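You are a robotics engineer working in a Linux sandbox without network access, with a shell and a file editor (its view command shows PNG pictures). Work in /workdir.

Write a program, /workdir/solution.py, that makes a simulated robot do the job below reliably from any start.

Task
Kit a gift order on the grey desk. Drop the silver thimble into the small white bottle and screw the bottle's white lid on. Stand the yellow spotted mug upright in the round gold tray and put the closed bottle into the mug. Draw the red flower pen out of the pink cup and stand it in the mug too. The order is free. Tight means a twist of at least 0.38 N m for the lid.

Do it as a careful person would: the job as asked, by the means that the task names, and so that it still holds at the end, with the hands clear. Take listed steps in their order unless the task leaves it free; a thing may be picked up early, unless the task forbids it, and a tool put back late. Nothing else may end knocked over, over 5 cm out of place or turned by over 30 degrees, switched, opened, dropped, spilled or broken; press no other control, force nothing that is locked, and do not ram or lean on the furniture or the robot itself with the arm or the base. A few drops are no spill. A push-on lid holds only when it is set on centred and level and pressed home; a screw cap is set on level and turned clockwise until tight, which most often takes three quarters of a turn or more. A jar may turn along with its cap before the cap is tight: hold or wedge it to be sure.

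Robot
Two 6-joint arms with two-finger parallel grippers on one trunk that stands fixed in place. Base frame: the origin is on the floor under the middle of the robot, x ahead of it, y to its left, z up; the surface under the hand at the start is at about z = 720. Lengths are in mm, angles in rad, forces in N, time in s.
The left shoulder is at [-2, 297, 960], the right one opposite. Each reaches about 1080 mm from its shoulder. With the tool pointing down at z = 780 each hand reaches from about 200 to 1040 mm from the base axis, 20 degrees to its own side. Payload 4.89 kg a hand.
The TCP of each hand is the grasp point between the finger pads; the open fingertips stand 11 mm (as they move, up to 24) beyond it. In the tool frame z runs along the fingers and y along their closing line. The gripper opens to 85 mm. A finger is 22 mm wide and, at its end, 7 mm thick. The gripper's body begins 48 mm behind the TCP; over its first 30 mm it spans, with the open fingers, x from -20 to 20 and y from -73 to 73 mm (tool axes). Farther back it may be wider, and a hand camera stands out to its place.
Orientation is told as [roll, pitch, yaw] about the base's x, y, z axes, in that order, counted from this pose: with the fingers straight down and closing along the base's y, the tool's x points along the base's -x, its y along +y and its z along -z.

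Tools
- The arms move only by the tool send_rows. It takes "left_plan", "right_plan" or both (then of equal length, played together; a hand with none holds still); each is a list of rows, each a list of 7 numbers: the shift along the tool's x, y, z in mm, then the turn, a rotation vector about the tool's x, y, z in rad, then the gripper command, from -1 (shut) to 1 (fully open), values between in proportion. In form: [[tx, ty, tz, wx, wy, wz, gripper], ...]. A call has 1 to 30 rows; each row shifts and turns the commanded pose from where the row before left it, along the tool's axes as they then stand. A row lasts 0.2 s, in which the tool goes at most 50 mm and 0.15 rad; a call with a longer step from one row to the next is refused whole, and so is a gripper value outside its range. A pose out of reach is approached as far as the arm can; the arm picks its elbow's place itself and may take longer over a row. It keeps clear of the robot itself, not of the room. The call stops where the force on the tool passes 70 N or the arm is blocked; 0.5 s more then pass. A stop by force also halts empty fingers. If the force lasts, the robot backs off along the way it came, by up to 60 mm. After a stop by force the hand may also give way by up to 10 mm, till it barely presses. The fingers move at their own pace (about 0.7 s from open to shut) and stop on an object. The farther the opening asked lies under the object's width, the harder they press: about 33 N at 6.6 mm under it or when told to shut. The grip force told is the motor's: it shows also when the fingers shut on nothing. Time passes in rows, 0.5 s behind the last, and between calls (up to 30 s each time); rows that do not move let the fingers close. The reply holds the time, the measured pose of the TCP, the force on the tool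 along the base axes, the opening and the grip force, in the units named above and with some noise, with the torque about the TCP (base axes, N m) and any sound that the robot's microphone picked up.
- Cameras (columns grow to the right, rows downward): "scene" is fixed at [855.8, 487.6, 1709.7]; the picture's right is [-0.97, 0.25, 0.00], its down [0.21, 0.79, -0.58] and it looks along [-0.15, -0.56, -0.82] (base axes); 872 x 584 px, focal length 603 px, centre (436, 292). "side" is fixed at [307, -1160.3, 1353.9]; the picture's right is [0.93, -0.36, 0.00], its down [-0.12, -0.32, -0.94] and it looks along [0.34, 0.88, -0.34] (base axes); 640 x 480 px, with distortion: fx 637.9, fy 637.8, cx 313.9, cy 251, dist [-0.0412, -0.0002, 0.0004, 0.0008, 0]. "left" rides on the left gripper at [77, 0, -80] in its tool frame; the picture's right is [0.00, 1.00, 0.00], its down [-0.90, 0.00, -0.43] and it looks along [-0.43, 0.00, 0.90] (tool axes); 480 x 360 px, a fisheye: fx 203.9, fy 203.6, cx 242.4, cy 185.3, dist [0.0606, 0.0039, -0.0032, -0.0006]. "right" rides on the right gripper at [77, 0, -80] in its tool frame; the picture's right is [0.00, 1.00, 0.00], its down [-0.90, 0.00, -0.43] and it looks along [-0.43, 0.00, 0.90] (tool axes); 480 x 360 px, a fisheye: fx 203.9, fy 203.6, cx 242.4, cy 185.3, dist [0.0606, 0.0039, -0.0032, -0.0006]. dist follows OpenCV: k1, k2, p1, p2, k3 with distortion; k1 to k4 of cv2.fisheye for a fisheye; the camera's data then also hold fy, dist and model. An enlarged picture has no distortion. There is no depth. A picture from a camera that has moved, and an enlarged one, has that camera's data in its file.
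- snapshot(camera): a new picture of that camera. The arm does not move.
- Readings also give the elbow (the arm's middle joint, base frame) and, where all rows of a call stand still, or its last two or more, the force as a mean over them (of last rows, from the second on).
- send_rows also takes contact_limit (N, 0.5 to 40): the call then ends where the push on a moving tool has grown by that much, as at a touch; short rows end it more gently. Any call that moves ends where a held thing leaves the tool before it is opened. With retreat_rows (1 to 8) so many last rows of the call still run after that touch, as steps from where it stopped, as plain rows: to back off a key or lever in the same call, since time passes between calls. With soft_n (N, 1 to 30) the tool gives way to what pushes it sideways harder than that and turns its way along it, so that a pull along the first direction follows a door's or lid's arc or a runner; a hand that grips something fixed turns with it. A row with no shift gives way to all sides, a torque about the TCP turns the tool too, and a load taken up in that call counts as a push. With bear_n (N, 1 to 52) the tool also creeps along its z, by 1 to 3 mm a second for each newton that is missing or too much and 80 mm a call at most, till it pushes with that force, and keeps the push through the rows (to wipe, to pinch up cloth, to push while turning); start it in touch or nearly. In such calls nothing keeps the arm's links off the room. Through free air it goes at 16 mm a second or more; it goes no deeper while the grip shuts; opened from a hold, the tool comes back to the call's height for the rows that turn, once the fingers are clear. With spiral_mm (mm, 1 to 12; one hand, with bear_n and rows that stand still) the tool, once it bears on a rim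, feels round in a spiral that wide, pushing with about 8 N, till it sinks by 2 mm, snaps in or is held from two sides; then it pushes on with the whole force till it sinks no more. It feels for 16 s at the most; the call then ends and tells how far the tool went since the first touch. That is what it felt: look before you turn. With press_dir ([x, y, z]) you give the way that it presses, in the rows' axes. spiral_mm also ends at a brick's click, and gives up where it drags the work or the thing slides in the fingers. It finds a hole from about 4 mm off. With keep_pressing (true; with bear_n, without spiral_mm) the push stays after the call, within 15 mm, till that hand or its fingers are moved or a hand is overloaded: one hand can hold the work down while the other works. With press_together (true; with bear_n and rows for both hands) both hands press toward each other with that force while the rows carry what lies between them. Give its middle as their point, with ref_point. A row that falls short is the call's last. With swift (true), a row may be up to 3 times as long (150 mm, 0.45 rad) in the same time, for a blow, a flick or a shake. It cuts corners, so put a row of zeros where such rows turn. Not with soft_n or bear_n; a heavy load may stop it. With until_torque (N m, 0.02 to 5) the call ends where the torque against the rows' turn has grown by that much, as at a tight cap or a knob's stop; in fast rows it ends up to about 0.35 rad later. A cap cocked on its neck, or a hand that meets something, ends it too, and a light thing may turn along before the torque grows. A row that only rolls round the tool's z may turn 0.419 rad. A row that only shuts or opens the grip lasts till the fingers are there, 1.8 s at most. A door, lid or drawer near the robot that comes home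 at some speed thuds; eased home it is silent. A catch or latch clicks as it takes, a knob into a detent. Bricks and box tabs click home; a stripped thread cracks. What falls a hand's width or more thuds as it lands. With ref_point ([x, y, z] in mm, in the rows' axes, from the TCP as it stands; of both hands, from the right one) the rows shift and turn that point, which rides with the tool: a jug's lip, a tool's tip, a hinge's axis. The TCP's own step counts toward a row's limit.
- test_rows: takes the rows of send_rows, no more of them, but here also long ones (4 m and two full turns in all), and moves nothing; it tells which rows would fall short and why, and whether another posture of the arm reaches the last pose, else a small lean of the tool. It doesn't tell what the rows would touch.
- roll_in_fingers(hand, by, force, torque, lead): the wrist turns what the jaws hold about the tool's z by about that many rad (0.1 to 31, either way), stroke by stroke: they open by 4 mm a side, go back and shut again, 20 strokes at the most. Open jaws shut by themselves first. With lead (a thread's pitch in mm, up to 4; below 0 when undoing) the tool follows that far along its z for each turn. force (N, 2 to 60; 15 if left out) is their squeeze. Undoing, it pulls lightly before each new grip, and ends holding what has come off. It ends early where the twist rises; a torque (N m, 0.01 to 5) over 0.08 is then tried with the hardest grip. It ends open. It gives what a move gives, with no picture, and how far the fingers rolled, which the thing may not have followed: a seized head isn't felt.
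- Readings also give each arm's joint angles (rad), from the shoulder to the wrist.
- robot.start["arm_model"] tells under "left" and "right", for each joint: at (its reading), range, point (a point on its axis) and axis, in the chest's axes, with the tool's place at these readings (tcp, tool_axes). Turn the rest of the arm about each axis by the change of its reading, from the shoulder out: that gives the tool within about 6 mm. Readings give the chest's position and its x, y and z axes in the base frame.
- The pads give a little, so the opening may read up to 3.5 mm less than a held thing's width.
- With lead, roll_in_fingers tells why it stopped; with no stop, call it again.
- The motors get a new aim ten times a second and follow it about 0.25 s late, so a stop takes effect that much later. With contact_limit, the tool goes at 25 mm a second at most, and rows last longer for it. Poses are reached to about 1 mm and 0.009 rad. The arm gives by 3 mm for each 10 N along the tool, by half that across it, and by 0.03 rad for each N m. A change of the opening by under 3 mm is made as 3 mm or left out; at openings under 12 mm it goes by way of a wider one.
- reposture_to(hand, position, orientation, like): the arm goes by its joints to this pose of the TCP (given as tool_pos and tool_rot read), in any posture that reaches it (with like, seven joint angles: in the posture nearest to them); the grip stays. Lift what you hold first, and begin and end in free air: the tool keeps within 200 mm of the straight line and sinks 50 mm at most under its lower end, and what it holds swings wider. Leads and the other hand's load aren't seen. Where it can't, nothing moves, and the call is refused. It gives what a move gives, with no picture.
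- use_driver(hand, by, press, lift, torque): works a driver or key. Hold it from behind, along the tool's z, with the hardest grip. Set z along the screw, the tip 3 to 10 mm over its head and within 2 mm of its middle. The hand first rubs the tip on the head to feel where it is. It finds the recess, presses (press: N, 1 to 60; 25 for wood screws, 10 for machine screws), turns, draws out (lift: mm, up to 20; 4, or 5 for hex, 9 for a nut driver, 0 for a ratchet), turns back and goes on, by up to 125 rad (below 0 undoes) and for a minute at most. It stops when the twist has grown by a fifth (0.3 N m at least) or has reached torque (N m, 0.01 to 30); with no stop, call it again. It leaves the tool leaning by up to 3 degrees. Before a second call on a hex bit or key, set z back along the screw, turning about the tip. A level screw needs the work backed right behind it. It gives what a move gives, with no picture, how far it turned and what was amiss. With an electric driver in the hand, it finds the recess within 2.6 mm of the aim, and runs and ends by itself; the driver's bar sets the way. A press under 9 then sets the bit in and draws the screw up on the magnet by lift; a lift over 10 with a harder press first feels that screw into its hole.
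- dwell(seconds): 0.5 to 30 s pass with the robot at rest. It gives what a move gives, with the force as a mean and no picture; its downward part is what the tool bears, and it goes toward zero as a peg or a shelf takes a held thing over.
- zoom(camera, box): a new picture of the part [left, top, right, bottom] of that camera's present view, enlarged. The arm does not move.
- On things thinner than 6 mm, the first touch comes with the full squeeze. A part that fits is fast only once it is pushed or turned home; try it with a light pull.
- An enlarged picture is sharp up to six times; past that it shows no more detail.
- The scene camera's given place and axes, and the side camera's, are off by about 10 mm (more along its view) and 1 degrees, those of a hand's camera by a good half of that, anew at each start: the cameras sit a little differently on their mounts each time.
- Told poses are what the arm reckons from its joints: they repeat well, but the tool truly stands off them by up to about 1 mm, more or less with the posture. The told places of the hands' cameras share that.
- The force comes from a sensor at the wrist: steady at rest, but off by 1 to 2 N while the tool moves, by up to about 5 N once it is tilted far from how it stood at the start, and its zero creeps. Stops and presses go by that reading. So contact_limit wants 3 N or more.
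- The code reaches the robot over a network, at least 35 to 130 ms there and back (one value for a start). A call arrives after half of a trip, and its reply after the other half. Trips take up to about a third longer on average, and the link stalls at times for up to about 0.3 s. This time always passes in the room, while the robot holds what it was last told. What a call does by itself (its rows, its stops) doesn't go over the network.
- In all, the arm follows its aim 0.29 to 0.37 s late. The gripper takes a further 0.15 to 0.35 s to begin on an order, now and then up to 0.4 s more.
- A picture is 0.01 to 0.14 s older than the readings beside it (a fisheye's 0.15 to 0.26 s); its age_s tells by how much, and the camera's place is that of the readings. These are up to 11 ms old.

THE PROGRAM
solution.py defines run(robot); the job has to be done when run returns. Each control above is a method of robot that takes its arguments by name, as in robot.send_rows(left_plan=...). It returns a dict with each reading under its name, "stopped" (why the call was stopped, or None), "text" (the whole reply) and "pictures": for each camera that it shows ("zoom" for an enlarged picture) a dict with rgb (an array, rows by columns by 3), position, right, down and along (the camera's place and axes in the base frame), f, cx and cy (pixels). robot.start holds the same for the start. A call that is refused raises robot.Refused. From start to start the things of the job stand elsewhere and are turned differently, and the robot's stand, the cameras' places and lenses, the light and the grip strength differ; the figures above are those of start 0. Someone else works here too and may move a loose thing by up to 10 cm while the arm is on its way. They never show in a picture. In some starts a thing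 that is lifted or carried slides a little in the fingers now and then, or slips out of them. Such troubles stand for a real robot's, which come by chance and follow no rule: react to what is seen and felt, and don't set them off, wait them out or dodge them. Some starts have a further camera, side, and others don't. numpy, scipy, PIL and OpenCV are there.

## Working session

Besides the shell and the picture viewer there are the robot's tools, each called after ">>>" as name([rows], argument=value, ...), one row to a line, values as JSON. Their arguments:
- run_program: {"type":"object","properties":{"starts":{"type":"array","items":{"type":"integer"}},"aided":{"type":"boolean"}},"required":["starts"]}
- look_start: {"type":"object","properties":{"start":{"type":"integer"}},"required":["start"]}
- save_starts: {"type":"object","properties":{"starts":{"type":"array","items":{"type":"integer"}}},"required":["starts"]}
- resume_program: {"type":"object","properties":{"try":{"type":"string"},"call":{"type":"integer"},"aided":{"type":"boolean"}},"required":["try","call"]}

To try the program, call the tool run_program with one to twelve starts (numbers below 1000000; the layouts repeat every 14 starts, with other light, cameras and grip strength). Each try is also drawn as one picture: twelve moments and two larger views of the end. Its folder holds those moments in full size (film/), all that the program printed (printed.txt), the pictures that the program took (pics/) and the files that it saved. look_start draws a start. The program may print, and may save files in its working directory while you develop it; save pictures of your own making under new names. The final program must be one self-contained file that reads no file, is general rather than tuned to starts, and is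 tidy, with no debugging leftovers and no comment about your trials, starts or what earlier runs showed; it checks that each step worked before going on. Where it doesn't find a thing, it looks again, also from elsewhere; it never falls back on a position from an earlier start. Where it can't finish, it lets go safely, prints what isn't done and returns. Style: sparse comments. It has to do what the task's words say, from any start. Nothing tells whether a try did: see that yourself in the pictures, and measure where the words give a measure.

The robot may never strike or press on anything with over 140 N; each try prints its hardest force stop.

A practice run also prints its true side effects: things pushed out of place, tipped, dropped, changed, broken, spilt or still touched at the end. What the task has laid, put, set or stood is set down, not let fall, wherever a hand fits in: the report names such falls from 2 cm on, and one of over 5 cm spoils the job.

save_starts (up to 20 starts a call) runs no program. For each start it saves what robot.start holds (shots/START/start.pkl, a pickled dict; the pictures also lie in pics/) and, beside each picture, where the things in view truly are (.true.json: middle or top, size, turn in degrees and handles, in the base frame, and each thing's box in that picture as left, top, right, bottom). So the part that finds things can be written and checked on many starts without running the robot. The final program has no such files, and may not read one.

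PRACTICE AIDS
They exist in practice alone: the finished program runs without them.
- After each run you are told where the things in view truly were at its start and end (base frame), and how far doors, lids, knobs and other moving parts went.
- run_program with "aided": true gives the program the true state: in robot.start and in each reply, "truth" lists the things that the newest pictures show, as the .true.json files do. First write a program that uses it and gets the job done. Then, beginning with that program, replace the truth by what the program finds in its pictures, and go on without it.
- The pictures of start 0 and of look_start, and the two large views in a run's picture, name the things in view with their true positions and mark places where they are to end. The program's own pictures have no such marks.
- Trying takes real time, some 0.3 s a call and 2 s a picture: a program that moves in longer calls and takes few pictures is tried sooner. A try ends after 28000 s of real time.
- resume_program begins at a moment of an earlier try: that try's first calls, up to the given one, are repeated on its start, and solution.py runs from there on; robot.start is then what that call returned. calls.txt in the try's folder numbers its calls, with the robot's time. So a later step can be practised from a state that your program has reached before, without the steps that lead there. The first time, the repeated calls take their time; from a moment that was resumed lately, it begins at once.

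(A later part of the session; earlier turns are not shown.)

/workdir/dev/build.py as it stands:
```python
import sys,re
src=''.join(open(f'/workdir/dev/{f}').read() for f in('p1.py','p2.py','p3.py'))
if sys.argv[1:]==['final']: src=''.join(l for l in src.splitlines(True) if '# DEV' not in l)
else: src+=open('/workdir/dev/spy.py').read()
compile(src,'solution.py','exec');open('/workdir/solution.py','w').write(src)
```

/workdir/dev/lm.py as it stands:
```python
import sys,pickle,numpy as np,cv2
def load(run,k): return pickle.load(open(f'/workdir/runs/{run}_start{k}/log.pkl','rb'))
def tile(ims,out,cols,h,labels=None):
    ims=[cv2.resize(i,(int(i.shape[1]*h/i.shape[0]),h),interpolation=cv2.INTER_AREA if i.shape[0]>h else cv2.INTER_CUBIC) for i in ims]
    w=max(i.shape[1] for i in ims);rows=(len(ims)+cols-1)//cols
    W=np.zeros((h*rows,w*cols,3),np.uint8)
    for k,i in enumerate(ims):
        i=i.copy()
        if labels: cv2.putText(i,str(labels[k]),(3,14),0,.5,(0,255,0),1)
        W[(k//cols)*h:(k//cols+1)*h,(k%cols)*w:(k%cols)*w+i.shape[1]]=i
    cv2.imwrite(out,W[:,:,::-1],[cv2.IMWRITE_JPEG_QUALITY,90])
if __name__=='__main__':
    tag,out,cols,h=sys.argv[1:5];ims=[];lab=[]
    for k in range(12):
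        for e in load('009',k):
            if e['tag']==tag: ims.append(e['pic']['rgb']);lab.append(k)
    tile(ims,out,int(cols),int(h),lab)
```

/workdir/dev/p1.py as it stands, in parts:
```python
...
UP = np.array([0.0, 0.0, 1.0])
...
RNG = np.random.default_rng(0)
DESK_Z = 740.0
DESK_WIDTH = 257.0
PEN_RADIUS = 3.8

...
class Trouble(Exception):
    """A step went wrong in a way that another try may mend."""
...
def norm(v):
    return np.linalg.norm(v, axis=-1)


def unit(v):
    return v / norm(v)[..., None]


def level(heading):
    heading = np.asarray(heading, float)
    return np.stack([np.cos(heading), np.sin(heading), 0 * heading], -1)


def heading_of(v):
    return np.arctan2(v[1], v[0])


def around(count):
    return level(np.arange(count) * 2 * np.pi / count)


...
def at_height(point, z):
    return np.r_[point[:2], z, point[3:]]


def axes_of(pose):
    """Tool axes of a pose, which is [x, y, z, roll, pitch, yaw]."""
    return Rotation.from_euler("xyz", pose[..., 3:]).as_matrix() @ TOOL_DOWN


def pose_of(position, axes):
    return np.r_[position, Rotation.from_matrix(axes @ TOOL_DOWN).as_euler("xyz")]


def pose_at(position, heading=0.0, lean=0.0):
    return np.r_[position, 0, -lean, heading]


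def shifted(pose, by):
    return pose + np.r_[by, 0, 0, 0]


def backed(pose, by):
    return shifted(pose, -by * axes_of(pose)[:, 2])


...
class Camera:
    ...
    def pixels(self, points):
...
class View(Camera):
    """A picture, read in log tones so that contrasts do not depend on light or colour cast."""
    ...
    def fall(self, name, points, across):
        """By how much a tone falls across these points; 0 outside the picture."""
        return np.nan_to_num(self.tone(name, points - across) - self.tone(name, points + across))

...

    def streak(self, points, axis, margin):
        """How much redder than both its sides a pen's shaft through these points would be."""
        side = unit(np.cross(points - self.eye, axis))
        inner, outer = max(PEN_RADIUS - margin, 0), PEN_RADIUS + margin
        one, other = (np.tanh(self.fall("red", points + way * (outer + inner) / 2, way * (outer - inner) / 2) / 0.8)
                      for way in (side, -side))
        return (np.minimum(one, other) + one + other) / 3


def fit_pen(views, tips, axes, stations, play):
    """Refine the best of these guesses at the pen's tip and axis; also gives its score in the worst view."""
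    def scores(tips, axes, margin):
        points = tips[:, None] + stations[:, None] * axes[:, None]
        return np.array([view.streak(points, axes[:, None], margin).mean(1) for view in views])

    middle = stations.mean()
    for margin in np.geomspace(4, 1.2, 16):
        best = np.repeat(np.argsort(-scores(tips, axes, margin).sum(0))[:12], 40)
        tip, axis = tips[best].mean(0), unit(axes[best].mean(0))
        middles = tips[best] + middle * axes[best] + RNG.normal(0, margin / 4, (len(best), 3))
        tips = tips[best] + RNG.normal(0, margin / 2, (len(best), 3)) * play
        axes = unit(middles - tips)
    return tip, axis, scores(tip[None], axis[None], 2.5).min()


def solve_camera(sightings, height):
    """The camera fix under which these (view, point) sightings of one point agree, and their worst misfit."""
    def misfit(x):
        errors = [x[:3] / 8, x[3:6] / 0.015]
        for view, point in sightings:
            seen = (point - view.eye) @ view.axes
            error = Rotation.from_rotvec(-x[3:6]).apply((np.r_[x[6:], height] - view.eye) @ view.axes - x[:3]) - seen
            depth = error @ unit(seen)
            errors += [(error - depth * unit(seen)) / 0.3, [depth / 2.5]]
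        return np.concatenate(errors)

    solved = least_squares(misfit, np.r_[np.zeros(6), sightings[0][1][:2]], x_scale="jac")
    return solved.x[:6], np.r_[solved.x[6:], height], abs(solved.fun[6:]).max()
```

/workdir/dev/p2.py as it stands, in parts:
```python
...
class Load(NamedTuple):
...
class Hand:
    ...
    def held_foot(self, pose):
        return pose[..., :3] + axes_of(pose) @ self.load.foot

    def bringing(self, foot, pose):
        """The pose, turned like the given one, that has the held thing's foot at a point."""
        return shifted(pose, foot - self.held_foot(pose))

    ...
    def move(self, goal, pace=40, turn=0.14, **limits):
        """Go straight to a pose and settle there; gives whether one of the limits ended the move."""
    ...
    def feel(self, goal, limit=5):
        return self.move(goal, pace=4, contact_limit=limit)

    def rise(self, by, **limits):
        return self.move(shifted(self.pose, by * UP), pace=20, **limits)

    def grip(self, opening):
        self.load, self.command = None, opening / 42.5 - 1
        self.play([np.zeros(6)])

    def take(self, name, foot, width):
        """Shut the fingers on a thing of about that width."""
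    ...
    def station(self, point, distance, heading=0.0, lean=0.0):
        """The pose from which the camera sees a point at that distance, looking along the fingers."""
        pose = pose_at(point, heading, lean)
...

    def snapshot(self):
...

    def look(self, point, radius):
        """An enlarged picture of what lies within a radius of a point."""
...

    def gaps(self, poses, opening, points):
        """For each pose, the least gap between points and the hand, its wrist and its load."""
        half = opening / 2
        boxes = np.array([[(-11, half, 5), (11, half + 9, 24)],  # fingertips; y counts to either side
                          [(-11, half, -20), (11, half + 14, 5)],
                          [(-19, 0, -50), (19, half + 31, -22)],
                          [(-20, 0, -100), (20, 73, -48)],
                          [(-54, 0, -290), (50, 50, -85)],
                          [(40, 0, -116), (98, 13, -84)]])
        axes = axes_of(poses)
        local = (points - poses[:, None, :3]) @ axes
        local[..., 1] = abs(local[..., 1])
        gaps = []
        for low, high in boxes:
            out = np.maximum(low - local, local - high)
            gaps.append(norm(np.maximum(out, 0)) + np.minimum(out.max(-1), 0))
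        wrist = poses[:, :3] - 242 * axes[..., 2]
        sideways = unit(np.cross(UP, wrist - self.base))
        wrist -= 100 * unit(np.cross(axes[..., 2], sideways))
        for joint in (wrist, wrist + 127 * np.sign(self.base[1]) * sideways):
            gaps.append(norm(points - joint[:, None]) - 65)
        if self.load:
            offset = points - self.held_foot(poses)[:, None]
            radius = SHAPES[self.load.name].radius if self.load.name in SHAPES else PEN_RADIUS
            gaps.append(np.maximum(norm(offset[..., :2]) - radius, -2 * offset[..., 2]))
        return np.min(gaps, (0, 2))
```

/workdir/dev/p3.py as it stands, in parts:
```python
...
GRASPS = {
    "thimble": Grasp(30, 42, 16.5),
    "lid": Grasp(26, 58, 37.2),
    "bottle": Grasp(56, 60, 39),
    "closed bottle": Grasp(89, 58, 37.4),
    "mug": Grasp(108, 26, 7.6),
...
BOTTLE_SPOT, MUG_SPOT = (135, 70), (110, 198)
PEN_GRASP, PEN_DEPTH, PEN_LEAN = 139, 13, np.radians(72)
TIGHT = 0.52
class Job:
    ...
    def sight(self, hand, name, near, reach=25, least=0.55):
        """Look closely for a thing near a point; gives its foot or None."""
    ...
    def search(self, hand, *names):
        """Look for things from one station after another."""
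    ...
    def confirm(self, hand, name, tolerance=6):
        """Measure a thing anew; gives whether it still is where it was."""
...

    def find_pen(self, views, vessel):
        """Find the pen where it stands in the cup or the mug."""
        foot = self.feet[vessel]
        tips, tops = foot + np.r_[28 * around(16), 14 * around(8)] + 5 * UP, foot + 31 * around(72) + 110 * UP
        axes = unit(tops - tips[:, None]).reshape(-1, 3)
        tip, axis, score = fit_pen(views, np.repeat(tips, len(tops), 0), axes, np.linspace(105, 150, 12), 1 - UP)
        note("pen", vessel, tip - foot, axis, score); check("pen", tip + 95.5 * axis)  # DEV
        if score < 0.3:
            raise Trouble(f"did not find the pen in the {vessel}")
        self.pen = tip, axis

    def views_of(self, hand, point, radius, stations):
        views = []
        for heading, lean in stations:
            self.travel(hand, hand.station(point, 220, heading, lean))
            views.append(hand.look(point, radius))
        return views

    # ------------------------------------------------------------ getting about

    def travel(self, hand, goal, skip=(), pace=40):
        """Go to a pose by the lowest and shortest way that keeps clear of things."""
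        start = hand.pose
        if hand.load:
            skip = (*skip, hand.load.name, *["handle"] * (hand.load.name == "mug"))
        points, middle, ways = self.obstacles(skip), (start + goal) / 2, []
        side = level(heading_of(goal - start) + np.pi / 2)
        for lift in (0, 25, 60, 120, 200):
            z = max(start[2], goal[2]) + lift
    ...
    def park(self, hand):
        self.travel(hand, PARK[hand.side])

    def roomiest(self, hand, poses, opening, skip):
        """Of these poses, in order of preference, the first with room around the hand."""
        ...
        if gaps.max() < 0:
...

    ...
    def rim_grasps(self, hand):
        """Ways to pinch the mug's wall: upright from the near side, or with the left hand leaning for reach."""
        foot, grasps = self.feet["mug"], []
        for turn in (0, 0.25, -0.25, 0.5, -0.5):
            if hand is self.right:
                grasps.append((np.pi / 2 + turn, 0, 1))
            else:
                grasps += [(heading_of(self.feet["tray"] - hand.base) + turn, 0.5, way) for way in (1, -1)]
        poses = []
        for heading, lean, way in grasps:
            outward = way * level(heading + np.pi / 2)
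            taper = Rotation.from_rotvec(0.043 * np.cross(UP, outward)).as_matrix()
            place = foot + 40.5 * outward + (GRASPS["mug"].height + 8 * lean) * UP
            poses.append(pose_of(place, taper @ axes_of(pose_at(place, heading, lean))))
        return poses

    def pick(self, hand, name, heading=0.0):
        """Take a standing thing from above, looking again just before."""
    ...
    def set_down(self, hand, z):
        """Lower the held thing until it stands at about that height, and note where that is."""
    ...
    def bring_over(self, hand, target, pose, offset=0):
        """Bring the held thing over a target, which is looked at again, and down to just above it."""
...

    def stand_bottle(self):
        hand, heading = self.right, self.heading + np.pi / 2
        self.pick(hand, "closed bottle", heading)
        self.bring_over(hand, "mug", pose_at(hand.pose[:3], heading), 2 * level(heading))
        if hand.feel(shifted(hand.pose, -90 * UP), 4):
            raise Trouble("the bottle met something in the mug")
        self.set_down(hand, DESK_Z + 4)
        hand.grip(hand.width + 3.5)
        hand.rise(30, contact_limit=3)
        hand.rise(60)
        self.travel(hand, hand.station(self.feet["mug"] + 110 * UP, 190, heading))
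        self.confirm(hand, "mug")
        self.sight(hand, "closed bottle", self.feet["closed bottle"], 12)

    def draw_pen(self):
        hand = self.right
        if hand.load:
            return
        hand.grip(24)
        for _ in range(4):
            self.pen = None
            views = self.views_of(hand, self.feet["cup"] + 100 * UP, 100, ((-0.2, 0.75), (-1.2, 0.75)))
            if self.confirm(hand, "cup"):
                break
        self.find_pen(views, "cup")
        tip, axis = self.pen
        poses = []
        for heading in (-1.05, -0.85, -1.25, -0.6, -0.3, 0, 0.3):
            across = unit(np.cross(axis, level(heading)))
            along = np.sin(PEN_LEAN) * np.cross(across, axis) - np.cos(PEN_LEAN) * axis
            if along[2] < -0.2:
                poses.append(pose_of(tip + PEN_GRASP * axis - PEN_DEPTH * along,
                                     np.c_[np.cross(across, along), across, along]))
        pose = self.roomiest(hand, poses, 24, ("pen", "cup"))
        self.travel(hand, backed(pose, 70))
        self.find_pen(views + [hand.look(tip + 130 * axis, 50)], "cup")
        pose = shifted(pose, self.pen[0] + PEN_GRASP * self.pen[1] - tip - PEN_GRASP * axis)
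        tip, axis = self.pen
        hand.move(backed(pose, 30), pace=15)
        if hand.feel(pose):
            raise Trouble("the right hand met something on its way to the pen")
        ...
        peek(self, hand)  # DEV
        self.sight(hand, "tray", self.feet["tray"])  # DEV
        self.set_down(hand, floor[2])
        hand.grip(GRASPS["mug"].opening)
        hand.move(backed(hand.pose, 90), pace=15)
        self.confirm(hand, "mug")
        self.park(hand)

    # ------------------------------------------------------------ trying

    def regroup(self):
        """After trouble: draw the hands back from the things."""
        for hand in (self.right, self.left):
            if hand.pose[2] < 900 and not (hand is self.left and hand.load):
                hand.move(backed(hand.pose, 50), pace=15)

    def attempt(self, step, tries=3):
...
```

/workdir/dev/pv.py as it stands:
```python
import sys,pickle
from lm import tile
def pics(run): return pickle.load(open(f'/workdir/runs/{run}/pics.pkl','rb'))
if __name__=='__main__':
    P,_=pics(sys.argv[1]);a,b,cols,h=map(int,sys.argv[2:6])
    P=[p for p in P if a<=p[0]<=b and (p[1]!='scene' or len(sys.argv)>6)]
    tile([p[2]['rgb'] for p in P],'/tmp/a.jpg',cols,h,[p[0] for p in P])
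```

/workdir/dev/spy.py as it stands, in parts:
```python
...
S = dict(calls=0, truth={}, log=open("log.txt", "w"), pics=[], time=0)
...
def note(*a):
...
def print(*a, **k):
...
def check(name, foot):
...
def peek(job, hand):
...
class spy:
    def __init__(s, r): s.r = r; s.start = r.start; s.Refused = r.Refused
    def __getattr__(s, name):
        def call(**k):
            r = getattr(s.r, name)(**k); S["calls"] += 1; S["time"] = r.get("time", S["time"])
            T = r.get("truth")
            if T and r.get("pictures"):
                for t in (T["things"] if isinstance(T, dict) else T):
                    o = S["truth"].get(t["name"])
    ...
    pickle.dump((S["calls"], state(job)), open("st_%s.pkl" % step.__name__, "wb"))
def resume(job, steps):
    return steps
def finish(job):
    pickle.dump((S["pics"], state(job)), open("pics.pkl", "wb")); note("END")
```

```bash
cd /workdir/dev; python3 - <<'E'
s=open('p1.py').read()
a=s.index('    def streak(');b=s.index('def solve_camera')
s=s[:a]+'''    def streak(self, points, axis):
        """How much redder than both its sides a pen's shaft through these points would be."""
        side = unit(np.cross(points - self.eye, axis))
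        one, other = (np.tanh(self.fall("red", points + way * PEN_RADIUS, way * 1.8) / 0.8) for way in (side, -side))
        return (np.minimum(one, other) + one + other) / 3


def fit_pen(views, tips, tops, stations):
    """The pen's tip, axis and score, of all the lines from one of these tips to one of these tops."""
    axes = unit(tops - tips[:, None])
    points = tips[:, None, None] + stations[:, None] * axes[:, :, None]
    scores = np.mean([view.streak(points, axes[:, :, None]).mean(-1) for view in views], 0)
    weights = np.maximum(0, scores - scores.max() + 0.03)
    weights /= weights.sum()
    return weights.sum(1) @ tips, unit(np.tensordot(weights, axes, 2)), scores.max()


'''+s[b:]
s=s.replace('PEN_RADIUS = 3.8','PEN_RADIUS = 3.9')
open('p1.py','w').write(s)
E
cat > t8.py <<'E'
import pickle,time
exec(open('p1.py').read())
np.set_printoptions(precision=2,suppress=True,linewidth=200)
pics,(d,H)=pickle.load(open('../runs/012_start0/pics.pkl','rb'))
P={c:p for c,n,p,T in pics}
V=lambda c,h=1:View(P[c],H[h][0])
cup=np.array([926.2,-416.5,740])
for cs in([305],[309],[317],[305,309],[309,317],[305,309,317]):
  for lo in(70,100):
    t=time.time();tip,axis,sc=fit_pen([V(c) for c in cs],cup+27.7*around(90)+5*UP,cup+32*around(180)+110*UP,np.linspace(lo,150,14))
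    print(cs,lo,tip-cup,axis,np.degrees(heading_of(axis)).round(1),round(sc,2),(tip+139*axis-cup),round(time.time()-t,2))
from lm import load
print([e['tag'] for e in load('009',0)])
E
python3 t8.py
```

```text
[305] 70 [25.87  7.74  5.  ] [-0.43 -0.19  0.88] -155.9 0.28 [-34.55 -19.31 127.22] 0.13
[305] 100 [19.58 15.48  5.  ] [-0.43 -0.19  0.88] -156.3 0.37 [-39.83 -10.64 127.92] 0.09
[309] 70 [ 11.81 -24.95   5.  ] [-0.35  0.07  0.93] 168.0 0.53 [-36.61 -14.63 134.88] 0.09
[309] 100 [ 10.07 -25.61   5.  ] [-0.34  0.08  0.94] 166.2 0.61 [-36.52 -14.2  135.46] 0.09
[317] 70 [19.69 10.63  5.  ] [-0.41 -0.18  0.89] -156.3 0.23 [-37.38 -14.45 129.24] 0.08
[317] 100 [11.32 17.7   5.  ] [-0.35 -0.25  0.91] -144.6 0.35 [-36.84 -16.56 130.81] 0.08
[305, 309] 70 [21.77 16.94  5.  ] [-0.41 -0.28  0.87] -145.7 0.33 [-34.8  -21.7  125.94] 0.16
[305, 309] 100 [ 22.2  -16.33   5.  ] [-0.42 -0.01  0.91] -178.4 0.42 [-36.42 -17.97 131.02] 0.16
[309, 317] 70 [ 13.26 -24.07   5.  ] [-0.36  0.07  0.93] 169.6 0.31 [-36.74 -14.86 134.37] 0.16
[309, 317] 100 [ 22.02 -16.69   5.  ] [-0.42 -0.01  0.91] -178.9 0.41 [-36.49 -17.79 131.08] 0.15
[305, 309, 317] 70 [ 20.39 -13.95   5.  ] [-0.41 -0.03  0.91] -176.2 0.24 [-36.67 -17.69 131.69] 0.22
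[305, 309, 317] 100 [ 22.6  -15.91   5.  ] [-0.42 -0.02  0.91] -177.9 0.38 [-36.42 -18.04 130.83] 0.22
['survey', 'wide', 'far thimble', 'far calcium bottle', 'far lid', 'cal', 'cal', 'cal', 'cal', 'near thimble', 'near lid', 'mugs', 'mug', 'pen', 'pen', 'tray', 'trayz']
```

```bash
cd /workdir/dev; cat > t9.py <<'E'
import pickle,time
exec(open('p1.py').read())
from lm import tile
np.set_printoptions(precision=2,suppress=True,linewidth=200)
pics,(d,H)=pickle.load(open('../runs/012_start0/pics.pkl','rb'))
P={c:p for c,n,p,T in pics};TT={c:T for c,n,p,T in pics}
print(TT[309]['flower pen'],TT[309]['pen cup'])
cup=np.array([926.2,-416.5,740]);ims=[]
az=np.radians(-158);tip=cup-27.7*level(az)+5*UP;axis=unit(cup+32*level(az)+110*UP-tip)
for c in(305,309,317):
    v=View(P[c],H[1][0]);im=P[c]['rgb'].copy()
    t=np.clip(v.tones['red']*170+20,0,255).astype(np.uint8);t=np.dstack([t]*3)
    for I in(im,t):
        for s in range(0,200,10):
            u,w=v.pixels(tip+s*axis);cv2.circle(I,(int(u),int(w)),2,(0,255,0) if s%50 else (0,0,255),-1)
        for p in cup+40*around(40)+110*UP:
            u,w=v.pixels(p);cv2.circle(I,(int(u),int(w)),1,(0,255,255),-1)
    ims+=[im,t]
tile(ims[::2]+ims[1::2],'/tmp/a.jpg',3,500)
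E
python3 t9.py
```

```text
{'name': 'flower pen', 'centre': [909.0, -423.0, 830.0], 'size': [26.0, 26.0, 191.0], 'yaw': -22.0, 'tilt': 29, 'foot_top_z': [737.0, 922.0]} {'name': 'pen cup', 'centre': [938.0, -428.0, 795.0], 'size': [112.0, 80.0, 110.0], 'yaw': -45.0, 'tilt': 0, 'foot_top_z': [740.0, 850.0]}
```

View /tmp/a.jpg

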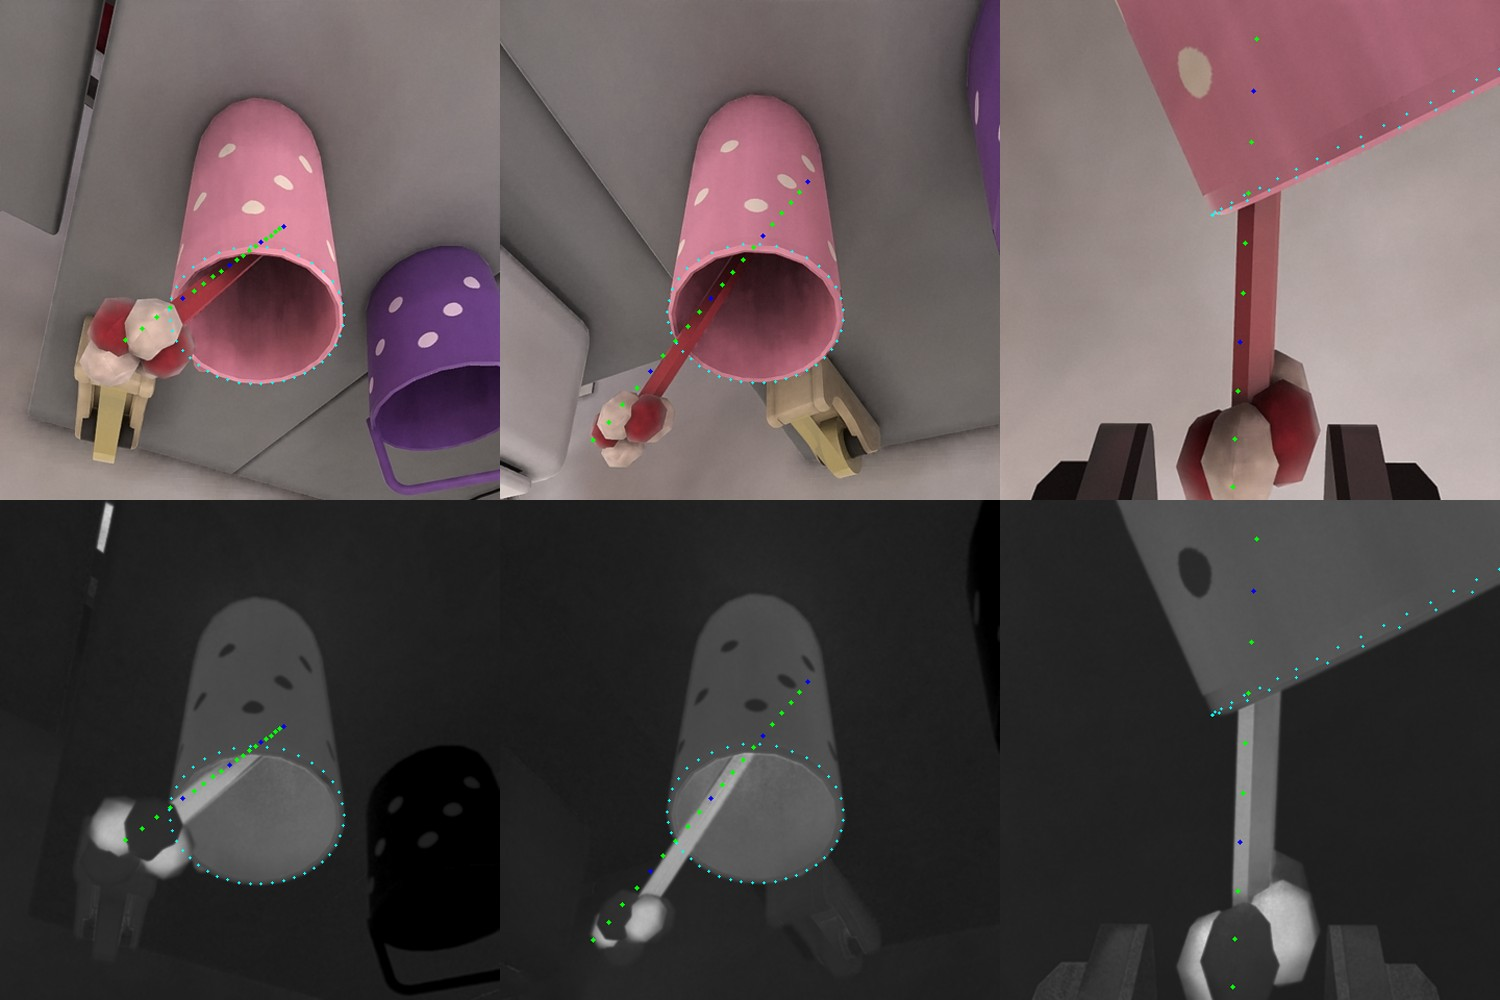

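```bash
cd /workdir/dev; python3 - <<'E'
s=open('p1.py').read()
a=s.index('    def streak(');b=s.index('def solve_camera')
s=s[:a]+'''    def streak(self, points, axis, margin):
        """How much redder than both its sides a pen's shaft through these points would be."""
        side = unit(np.cross(points - self.eye, axis))
        inner, outer = max(PEN_RADIUS - margin, 0), PEN_RADIUS + margin
        one, other = (np.tanh(self.fall("red", points + way * (outer + inner) / 2, way * (outer - inner) / 2) / 0.8)
                      for way in (side, -side))
        return (2 * np.minimum(one, other) + one + other) / 4


def fit_pen(views, tips, tops, stations, play):
    """The pen's tip, axis and score: the best line from these tips to these tops, refined along `play`."""
    def scores(tips, tops, margin):
        axes = unit(tops - tips)[:, None]
        return np.mean([view.streak(tips[:, None] + stations[:, None] * axes, axes, margin) for view in views], (0, 2))

    tips, tops = np.repeat(tips, len(tops), 0), np.tile(tops, (len(tips), 1))
    for margin in np.geomspace(4, 1.3, 20):
        best = np.repeat(np.argsort(-scores(tips, tops, margin))[:12], 40)
        tip, top = tips[best].mean(0), tops[best].mean(0)
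        tips = tips[best] + RNG.normal(0, margin / 2, (len(best), len(play))) @ play
        tops = tops[best] + RNG.normal(0, margin / 4, (len(best), len(play))) @ play
    return tip, unit(top - tip), scores(tip[None], top[None], 2.5)[0]


'''+s[b:]
s=s.replace('PEN_RADIUS = 3.9','PEN_RADIUS = 3.7')
open('p1.py','w').write(s)
E
cat > t8.py <<'E'
import pickle,time
exec(open('p1.py').read())
np.set_printoptions(precision=2,suppress=True,linewidth=200)
pics,(d,H)=pickle.load(open('../runs/012_start0/pics.pkl','rb'))
P={c:p for c,n,p,T in pics}
V=lambda c,h=1:View(P[c],H[h][0])
cup=np.array([926.2,-416.5,740])
for cs in([305,309],[309,317],[305,309,317]):
  for lo in(70,100):
    t=time.time();tip,axis,sc=fit_pen([V(c) for c in cs],cup+np.r_[24*around(16),12*around(8)]+5*UP,cup+31*around(72)+110*UP,np.linspace(lo,150,14),np.eye(3)[:2])
    print(cs,lo,tip-cup,axis,np.degrees(heading_of(axis)).round(1),round(sc,2),(tip+139*axis-cup),round(time.time()-t,2))
print([l for l in open('../runs/012_start0/calls.txt')][333:339])
# in hand
mug=np.array([697.7,-28.5,740]);h=np.pi/4
gap=mug-27*level(h);tip0=gap+135*UP;w=level(h)
for c in(337,338):
  v=V(c,0)
  tip,axis,sc=fit_pen([v],tip0+np.arange(-60,61,3)[:,None]*w,tip0+139*UP+np.arange(-12,13,3)[:,None]*w,np.linspace(20,115,14),w[None])
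  s=np.arange(-40,80.);k=v.streak(tip+s[:,None]*axis,axis,2.5)
  print(tip-tip0,axis,sc,tip+139*axis-tip0,s[np.argmax(np.cumsum(0.25-k))]);print(k[25:55])
E
python3 t8.py
```

```text
[305, 309] 70 [22.66 16.57  5.  ] [-0.41 -0.25  0.88] -149.2 0.44 [-34.55 -17.58 126.99] 0.1
[305, 309] 100 [20.42 10.02  5.  ] [-0.4  -0.2   0.89] -153.0 0.5 [-35.33 -18.37 129.12] 0.09
[309, 317] 70 [16.81 -3.38  5.  ] [-0.39 -0.11  0.92] -163.7 0.37 [-36.72 -18.99 132.33] 0.09
[309, 317] 100 [17.62  8.67  5.  ] [-0.38 -0.19  0.9 ] -153.1 0.46 [-35.63 -18.4  130.51] 0.1
[305, 309, 317] 70 [22.5 16.5  5. ] [-0.41 -0.24  0.88] -149.2 0.36 [-34.56 -17.49 127.1 ] 0.13
[305, 309, 317] 100 [20.57  9.7   5.  ] [-0.4  -0.2   0.89] -153.5 0.44 [-35.33 -18.12 129.19] 0.12
['334 514.3 s send_rows\n', '335 515.6 s send_rows\n', '336 516.9 s send_rows\n', '337 516.9 s zoom\n', '338 517.0 s snapshot\n', '339 518.9 s send_rows\n']
[-7.01 -7.01  0.  ] [0.05 0.05 1.  ] 0.68921995 [ -0.03  -0.03 138.65] -4.0
[ 0.05  0.05  0.05  0.05  0.04  0.02  0.01 -0.01 -0.02 -0.04 -0.04  0.06  0.34  0.6   0.67  0.68  0.69  0.71  0.73  0.75  0.76  0.76  0.76  0.76  0.76  0.76  0.76  0.76  0.76  0.76]
[-7.1 -7.1  0. ] [0.05 0.05 1.  ] 0.63905954 [ -0.21  -0.21 138.66] -4.0
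[ 0.01  0.   -0.   -0.01 -0.01 -0.02 -0.02 -0.02 -0.02  0.01  0.07  0.16  0.32  0.47  0.6   0.65  0.68  0.68  0.68  0.68  0.69  0.71  0.71  0.71  0.72  0.72  0.72  0.72  0.72  0.72]
```

```bash
cd /workdir/dev; python3 - <<'E'
s=open('p2.py').read()
old=s[s.index("        wrist = poses[:, :3] - 242"):s.index("        if self.load:\n            offset")]
s=s.replace(old,"        gaps += [norm(points - joint[:, None]) - 65 for joint in self.wrist_joints(poses)]\n")
s=s.replace('''    def gaps(self''','''    def wrist_joints(self, poses):
        """The middles of the inner wrist joint and of the forearm's end."""
        along = axes_of(poses)[..., 2]
        wrist = poses[..., :3] - 242 * along
        sideways = unit(np.cross(UP, wrist - self.base))
        wrist -= 100 * unit(np.cross(along, sideways))
        return wrist, wrist + 127 * np.sign(self.base[1]) * sideways

    def gaps(self''')
open('p2.py','w').write(s)

s=open('p3.py').read()
s=s.replace('139, 13, np.radians(72)','139, 14, np.radians(78)')
a=s.index('    def find_pen(');b=s.index('    def views_of')
s=s[:a]+'''    def find_pen(self, views, vessel):
        """Find the pen where it stands in the cup or the mug."""
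        foot = self.feet[vessel]
        tips, tops = foot + np.r_[28 * around(16), 14 * around(8)] + 5 * UP, foot + 31 * around(72) + 110 * UP
        tip, axis, score = fit_pen(views, tips, tops, np.linspace(70, 150, 14), np.eye(3)[:2])
        note("pen", vessel, tip - foot, axis, score); check("pen", tip + 92 * axis)  # DEV
        if score < 0.25:
            raise Trouble(f"did not find the pen in the {vessel}")
        self.pen = tip, axis

    def gauge_pen(self):
        """Measure with the left camera how the pen hangs from the right hand; gives its axis."""
        hand = self.right
        axes, tip = axes_of(hand.pose), hand.held_foot(hand.pose)
        pinch = hand.pose[:3] + PEN_DEPTH * axes[:, 2]
        ahead = unit(np.cross(axes[:, 1], UP))
        view = self.left.look((tip + pinch) / 2, 110)
        tip, axis, score = fit_pen([view], tip + np.arange(-90, 91, 3)[:, None] * ahead,
                                   pinch + np.arange(-12, 13, 3)[:, None] * ahead, np.linspace(15, 110, 14), ahead[None])
        points = tip + np.arange(-40, 90)[:, None] * axis
        tip = points[np.cumsum(score / 2 - view.streak(points, axis, 2.5)).argmax()]
        note("gauge pen", tip - hand.held_foot(hand.pose), axis, score); check("pen", tip + 95.5 * axis)  # DEV
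        if score < 0.3:
            raise Trouble("did not see the pen in the right hand")
        hand.load = hand.load._replace(foot=(tip - hand.pose[:3]) @ axes)
        return axis

'''+s[b:]
s=s.replace('foot + 40.5 * outward','foot + 38.5 * outward')
a=s.index('    def stand_bottle(');b=s.index('    # ------------------------------------------------------------ trying')
s=s[:a]+'''    def stand_bottle(self):
        hand, heading = self.right, self.heading
        self.pick(hand, "closed bottle", heading)
        self.bring_over(hand, "mug", pose_at(hand.pose[:3], heading), -3 * level(heading))
        if hand.feel(shifted(hand.pose, -90 * UP), 4):
            raise Trouble("the bottle met something in the mug")
        self.set_down(hand, DESK_Z + 4)
        hand.grip(hand.width + 3.5)
        hand.rise(30, contact_limit=3)
        hand.rise(60)
        self.travel(hand, hand.station(self.feet["mug"] + 110 * UP, 190, heading))
        self.confirm(hand, "mug")
        self.confirm(hand, "closed bottle")

    def pen_grasps(self):
        """Ways to pinch the shaft between the cup's rim and the flower that keep the forearm high."""
        (tip, axis), poses = self.pen, []
        for lean in (PEN_LEAN, PEN_LEAN - 0.3):
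            for turn in (-0.85, -1.0, -0.7, -0.4, 0, 0.4, 0.8, 1.2, 1.6, 2.0):
                across = unit(np.cross(axis, level(self.heading + turn)))
                along = np.sin(lean) * np.cross(across, axis) - np.cos(lean) * axis
                pose = pose_of(tip + PEN_GRASP * axis - PEN_DEPTH * along, np.c_[np.cross(across, along), across, along])
                if self.right.wrist_joints(pose)[0][2] > DESK_Z + 220:
                    poses.append(pose)
        return poses

    def draw_pen(self):
        hand = self.right
        if hand.load:
            return
        hand.grip(24)
        for _ in range(4):
            self.pen = None
            views = self.views_of(hand, self.feet["cup"] + 100 * UP, 100, ((-0.3, 0.4), (-1.2, 0.7)))
            if self.confirm(hand, "cup"):
                break
        self.find_pen(views, "cup")
        pose = self.roomiest(hand, self.pen_grasps(), 24, ("pen", "cup"))
        self.travel(hand, backed(pose, 70))
        self.find_pen(views + [hand.look(pose[:3], 60)], "cup")
        pose = min(self.pen_grasps(), key=lambda other: norm((other - pose)[3:]))
        tip, axis = self.pen
        hand.move(backed(pose, 30), pace=15)
        if hand.feel(pose):
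            raise Trouble("the right hand met something on its way to the pen")
        hand.take("pen", tip, 8)
        hand.snapshot()  # DEV
        hand.move(shifted(hand.pose, 15 * UP + 20 * axis), pace=8)
        hand.move(shifted(hand.pose, 110 * axis), pace=15)
        self.pen = None

    def stand_pen(self):
        left, right = self.left, self.right
        self.draw_pen()
        heading = self.heading + np.pi / 4
        pose = pose_at(right.pose[:3], heading, PEN_LEAN)
        for _ in range(5):
            mug = self.feet["mug"]
            roomy = mug - at_height(self.feet["closed bottle"], mug[2]) + 3 * level(self.heading)
            gap = mug + 28 * unit(roomy)
            self.travel(left, left.station(mug + 150 * UP, 300, heading - 1.25, 0.9))
            self.travel(right, right.bringing(gap + 130 * UP, pose), pace=25)
            axis = self.gauge_pen()
            pose = pose_of(pose[:3], Rotation.from_rotvec(np.cross(axis, UP)).as_matrix() @ axes_of(pose))
            if self.confirm(left, "mug", 3) and axis[2] > 0.9995:
                break
        right.move(right.bringing(gap + 118 * UP, pose), pace=15)
        touched = right.feel(right.bringing(gap - 4 * UP, pose), 3.5)
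        note("pen down", touched, right.held_foot(right.pose) - gap)  # DEV
        left.look(gap + 120 * UP, 100)  # DEV
        if right.held_foot(right.pose)[2] > gap[2] + 15:
            raise Trouble("the pen met something in the mug")
        right.grip(36)
        right.move(shifted(right.pose, -70 * level(heading)), pace=15)
        top = self.feet["mug"] + 130 * UP
        view = left.look(top, 80)
        self.park(left)
        views = [view] + self.views_of(right, top, 80, ((heading, 0.6),))
        self.confirm(right, "mug")
        self.find_pen(views, "mug")
        self.park(right)

    def serve_mug(self):
        hand = self.left
        self.search(hand, "tray")
        self.pick(hand, "mug")
        self.pen = None
        self.feet.pop("closed bottle", None)
        pose = hand.pose
        self.travel(hand, hand.bringing(self.feet["tray"] - 140 * level(pose[5]) + 25 * UP, pose), pace=20)
        self.confirm(hand, "tray")
        floor = self.feet["tray"] + 7 * UP
        self.travel(hand, hand.bringing(floor + 22 * UP, pose), pace=20)
        peek(self, hand)  # DEV
        self.sight(hand, "tray", self.feet["tray"])  # DEV
        self.set_down(hand, floor[2])
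        hand.grip(GRASPS["mug"].opening)
        hand.move(backed(hand.pose, 90), pace=15)
        self.confirm(hand, "mug")
        self.sight(hand, "tray", self.feet["tray"])  # DEV
        self.park(hand)

'''+s[b:]
open('p3.py','w').write(s)

s=open('spy.py').read()
s=s.replace('''    def __init__(s, r): s.r = r; s.start = r.start; s.Refused = r.Refused
''','''    def __init__(s, r):
        s.r = r; s.start = r.start; s.Refused = r.Refused
        if RESUME:
            S["calls"], (d, H) = RESUME[1]
            s.start = {**r.start, "pictures": {"left": H[0][4], "right": H[1][4]}, "chest position": r.start.get("chest position", [0, 0, 960]),
                       "arm_model": {k: {"point": [[0, 0, 0]]} for k in ("left", "right")}}
''')
s=s.replace('''def resume(job, steps):
    return steps''','''def resume(job, steps):
    if not RESUME: return steps
    d, H = RESUME[1][1]
    job.__dict__.update(d)
    for h, v in zip((job.left, job.right), H):
        h.fix, h.calibrated, h.command, load, h.lens, h.mount, h.mount_point, h.base = v
        h.load = Load(*load) if load else None
    return steps[[s.__name__ for s in steps].index(RESUME[0]):]''')
open('spy.py','w').write(s)
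open('build.py','w').write('''import sys,re,pickle,zlib,base64
src=''.join(open(f'/workdir/dev/{f}').read() for f in('p1.py','p2.py','p3.py'))
A=sys.argv[1:]
if A==['final']: src=''.join(l for l in src.splitlines(True) if '# DEV' not in l)
else:
    src+=open('/workdir/dev/spy.py').read()+'\\nRESUME = None\\n'
    if A:
        st=pickle.load(open(f'/workdir/runs/{A[0]}/st_{A[1]}.pkl','rb'))
        for h in st[1][1]: h[4]['rgb']=h[4]['rgb']*0
        print('resume at call',st[0])
        src+='import zlib, base64\\nRESUME = pickle.loads(zlib.decompress(base64.b64decode(%r)))\\n'%base64.b64encode(zlib.compress(pickle.dumps((A[1],st))))
compile(src,'solution.py','exec');open('/workdir/solution.py','w').write(src)
''')
E
python3 build.py 012_start0 stand_bottle; sed -n '/STEP stand_bottle/,/STEP stand_pen/p' ../runs/012_start0/log.txt | cut -c1-200; sed -n 222,232p ../runs/012_start0/calls.txt
```

```text
resume at call 227
227 t349 STEP stand_bottle
228 t351 room [66.3 67.9 46.5 49.70 29.01 30.64 27.45 26.33]
231 t355 sight right closed bottle [627.7 -139.9 740.0] (([0.12 0.20 0.00] 1.00) ([0.14 0.11 0.00] 1.00))
231 t355    err closed bottle [-0.22 0.34] tilt 0 z (740.00 810.00)
231 t355 room [66.0 67.7 46.3 49.48 28.78 30.41 27.22 26.10]
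231 t355 room [66.0 67.7 46.3 49.48 28.78 30.41 27.22 26.10]
234 t360 take closed bottle 37.20 32.20
235 t360 peek closed bottle [0.02 0.28 -0.00] 0.97 [0.16 0.32 -0.16] 0.96
235 t360    err closed bottle [-0.22 0.34] tilt 0 z (740.00 810.00)
243 t372    moved thimble (628.00 -144.00 752.00) (704.00 -30.00 882.00) 98
243 t372    moved calcium bottle (628.00 -140.00 775.00) (698.00 -29.00 905.00) 0
243 t372    moved lid (628.00 -140.00 807.00) (698.00 -29.00 937.00) 0
243 t372 sight right mug [697.0 -29.2 740.0] (([0.56 0.14 0.00] 0.72) ([-2.0 -18.1 0.0] 0.11))
243 t372    err mug [-0.12 0.59] tilt 0 z (740.00 850.00)
243 t372 handle 314.00
244 t372 peek closed bottle [-0.41 -0.09 -0.00] 0.90 [-0.17 0.05 -0.32] 0.82
244 t372    err closed bottle [0.61 0.64] tilt 0 z (870.00 941.00)
247 t382 stop right stopped in row 10 (right hand): the force on the tool changed by as much as was asked; the commanded pose now lies on the row's line, as far along as the tool got [698.5 -27.8 833.
247 t382 down closed bottle True [698.6 -27.1 0.1]
255 t392    moved thimble (704.00 -30.00 882.00) (704.00 -29.00 756.00) 97
255 t392    moved calcium bottle (698.00 -29.00 905.00) (698.00 -28.00 779.00) 0
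255 t392    moved lid (698.00 -29.00 937.00) (698.00 -28.00 811.00) 0
255 t392 sight right mug [697.6 -29.1 740.0] (([-0.66 -0.03 0.00] 0.99))
255 t392    err mug [-0.58 -0.25] tilt 0 z (740.00 850.00)
255 t392 handle 316.00
256 t392 sight right closed bottle [698.6 -27.1 744.0] (([-0.43 -0.30 0.00] 1.00))
256 t392    err closed bottle [0.17 0.64] tilt 0 z (744.00 814.00)
256 t392 STEP stand_pen
222 344.3 s send_rows
223 344.4 s zoom
224 345.8 s send_rows
225 347.1 s send_rows
226 349.4 s send_rows
227 349.4 s zoom
228 351.0 s send_rows
229 353.5 s send_rows
230 354.8 s send_rows
231 354.8 s zoom
232 356.2 s send_rows
```

>>> resume_program(try="012_start0", call=227, aided=true)

```text
start 0: the program ran to its end; ended at 432 s after 59 calls; force stops 0; side effects: none; picture: runs/013_start0/film.png
truly, at the start (base frame, mm): thimble middle [581.0, -145.0, 751.0], turned -90.0 degrees; calcium bottle middle [673.0, -156.0, 775.0], turned 147.0 degrees; mug middle [931.0, -223.0, 795.0], turned -45.0 degrees; coin dish middle [988.0, 181.0, 752.0], turned 110.0 degrees; flower pen middle [909.0, -423.0, 830.0], turned -22.0 degrees; scanner lid middle [612.0, -601.0, 880.0], turned to -0.0 degrees (shut 0.0, open 65.0); printer ink door middle [491.0, -533.0, 813.0], turned to -0.0 degrees (shut 0.0, open 85.0); ink cartridge middle [523.0, -565.0, 804.0], turned -135.0 degrees; memo pad middle [802.0, -307.0, 758.0], turned -33.0 degrees; memo pad middle [799.0, -304.0, 746.0], turned -45.0 degrees; printer middle [583.0, -625.0, 854.0], turned -135.0 degrees
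truly, at the end (base frame, mm): thimble middle [703.0, -27.0, 756.0], turned 151.0 degrees; calcium bottle middle [697.0, -26.0, 779.0], turned 156.0 degrees; mug middle [709.0, -40.0, 795.0], turned -45.0 degrees; coin dish middle [988.0, 181.0, 752.0], turned 110.0 degrees; flower pen middle [909.0, -423.0, 830.0], turned -22.0 degrees; pen cup middle [938.0, -428.0, 795.0], turned -45.0 degrees; small pail middle [1032.0, -311.0, 817.0], turned -75.0 degrees; memo pad middle [802.0, -307.0, 758.0], turned -33.0 degrees; memo pad middle [799.0, -304.0, 746.0], turned -45.0 degrees; tape dispenser middle [1068.0, -586.0, 776.0], turned -35.0 degrees; scanner lid middle [612.0, -601.0, 880.0], turned to -0.0 degrees (shut 0.0, open 65.0); monitor power key middle [1080.0, -81.0, 758.0], slid to -0.0 (shut 0.0, open 2.0); monitor middle [1160.0, -45.0, 947.0], turned -123.0 degrees; lid middle [697.0, -26.0, 811.0], turned 89.0 degrees
truly, parts that move: scanner lid turns from 0 (shut) to 65 (open) degrees: -0 at the start, -0 to -0 on the way, -0 at the end; printer ink door turns from 0 (shut) to 85 (open) degrees: -0 at the start, -0 to -0 on the way, -0 at the end; monitor power key slides from 0 (shut) to 2 (open) mm: -0 at the start, -0 to -0 on the way, -0 at the end; printer power key slides from 0 (shut) to 2 (open) mm: -0 at the start, -0 to -0 on the way, -0 at the end; printer copy key slides from 0 (shut) to 2 (open) mm: -0 at the start, -0 to -0 on the way, -0 at the end; printer scan key slides from 0 (shut) to 2 (open) mm: -0 at the start, -0 to -0 on the way, -0 at the end; top desk drawer slides from 0 (shut) to 336 (open) mm: 0 at the start, 0 to 0 on the way, 0 at the end; keyboard tray slides from 0 (shut) to 250 (open) mm: 0 at the start, 0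 to 0 on the way, 0 at the end
stand_pen: the right hand does not reach [ 891.0 -347.0  997.0]
stand_pen: the right hand does not reach [ 941.0 -421.0  999.0]
stand_pen: the right hand does not reach [ 941.0 -421.0 1000.0]
Not done
```

```bash
cd /workdir; cut -c1-260 runs/013_start0/log.txt | sed -n '/STEP stand_pen/,$p'; tail -32 runs/013_start0/calls.txt | head -20
```

```text
257 t396 STEP stand_pen
270 t412 sight right cup [925.8 -416.5 740.0] (([0.27 0.36 0.00] 0.93) ([0.30 0.28 0.00] 0.93))
270 t412    err cup [-0.58 0.51] tilt 0 z (740.00 850.00)
270 t412 pen cup [8.0 -25.2 5.0] [-0.32 0.08 0.94] 0.53
270 t412    err pen [-4.2 -11.0 1.9] tilt 29 z (737.00 922.00)
270 t412 room [60.6 70.5 43.1 76.97 92.40 63.41]
273 t422 !! stand_pen: the right hand does not reach [ 891.0 -347.0  997.0]
274 t422 scene ((thimble (703.00 -27.00 756.00) 97) (calcium bottle (697.00 -26.00 779.00) 0) (mug (709.00 -40.00 795.00) 0) (flower pen (909.00 -423.00 830.00) 29) (lid (697.00 -26.00 811.00) 0))
274 t422 STEP stand_pen
280 t429 !! stand_pen: the right hand does not reach [ 941.0 -421.0  999.0]
281 t429 scene ((thimble (703.00 -27.00 756.00) 97) (calcium bottle (697.00 -26.00 779.00) 0) (mug (709.00 -40.00 795.00) 0) (flower pen (909.00 -423.00 830.00) 29) (lid (697.00 -26.00 811.00) 0))
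281 t429 STEP stand_pen
285 t432 !! stand_pen: the right hand does not reach [ 941.0 -421.0 1000.0]
286 t432 scene ((thimble (703.00 -27.00 756.00) 97) (calcium bottle (697.00 -26.00 779.00) 0) (mug (709.00 -40.00 795.00) 0) (flower pen (909.00 -423.00 830.00) 29) (lid (697.00 -26.00 811.00) 0))
286 t432 !! Not done
286 t432 END
255 395.5 s send_rows
256 395.5 s zoom
257 395.8 s zoom
258 397.1 s send_rows
259 398.4 s send_rows
260 399.7 s send_rows
261 402.8 s send_rows
262 404.1 s send_rows
263 404.2 s zoom
264 407.1 s send_rows
265 408.4 s send_rows
266 409.7 s send_rows
267 411.0 s send_rows
268 412.3 s send_rows
269 412.4 s zoom
270 412.5 s zoom
271 418.5 s send_rows
272 420.0 s send_rows
273 421.5 s send_rows
274 421.6 s snapshot
```

```bash
cd /workdir/dev; python3 pv.py 013_start0 258 290 3 420 scene
```

```text
(no output)
```

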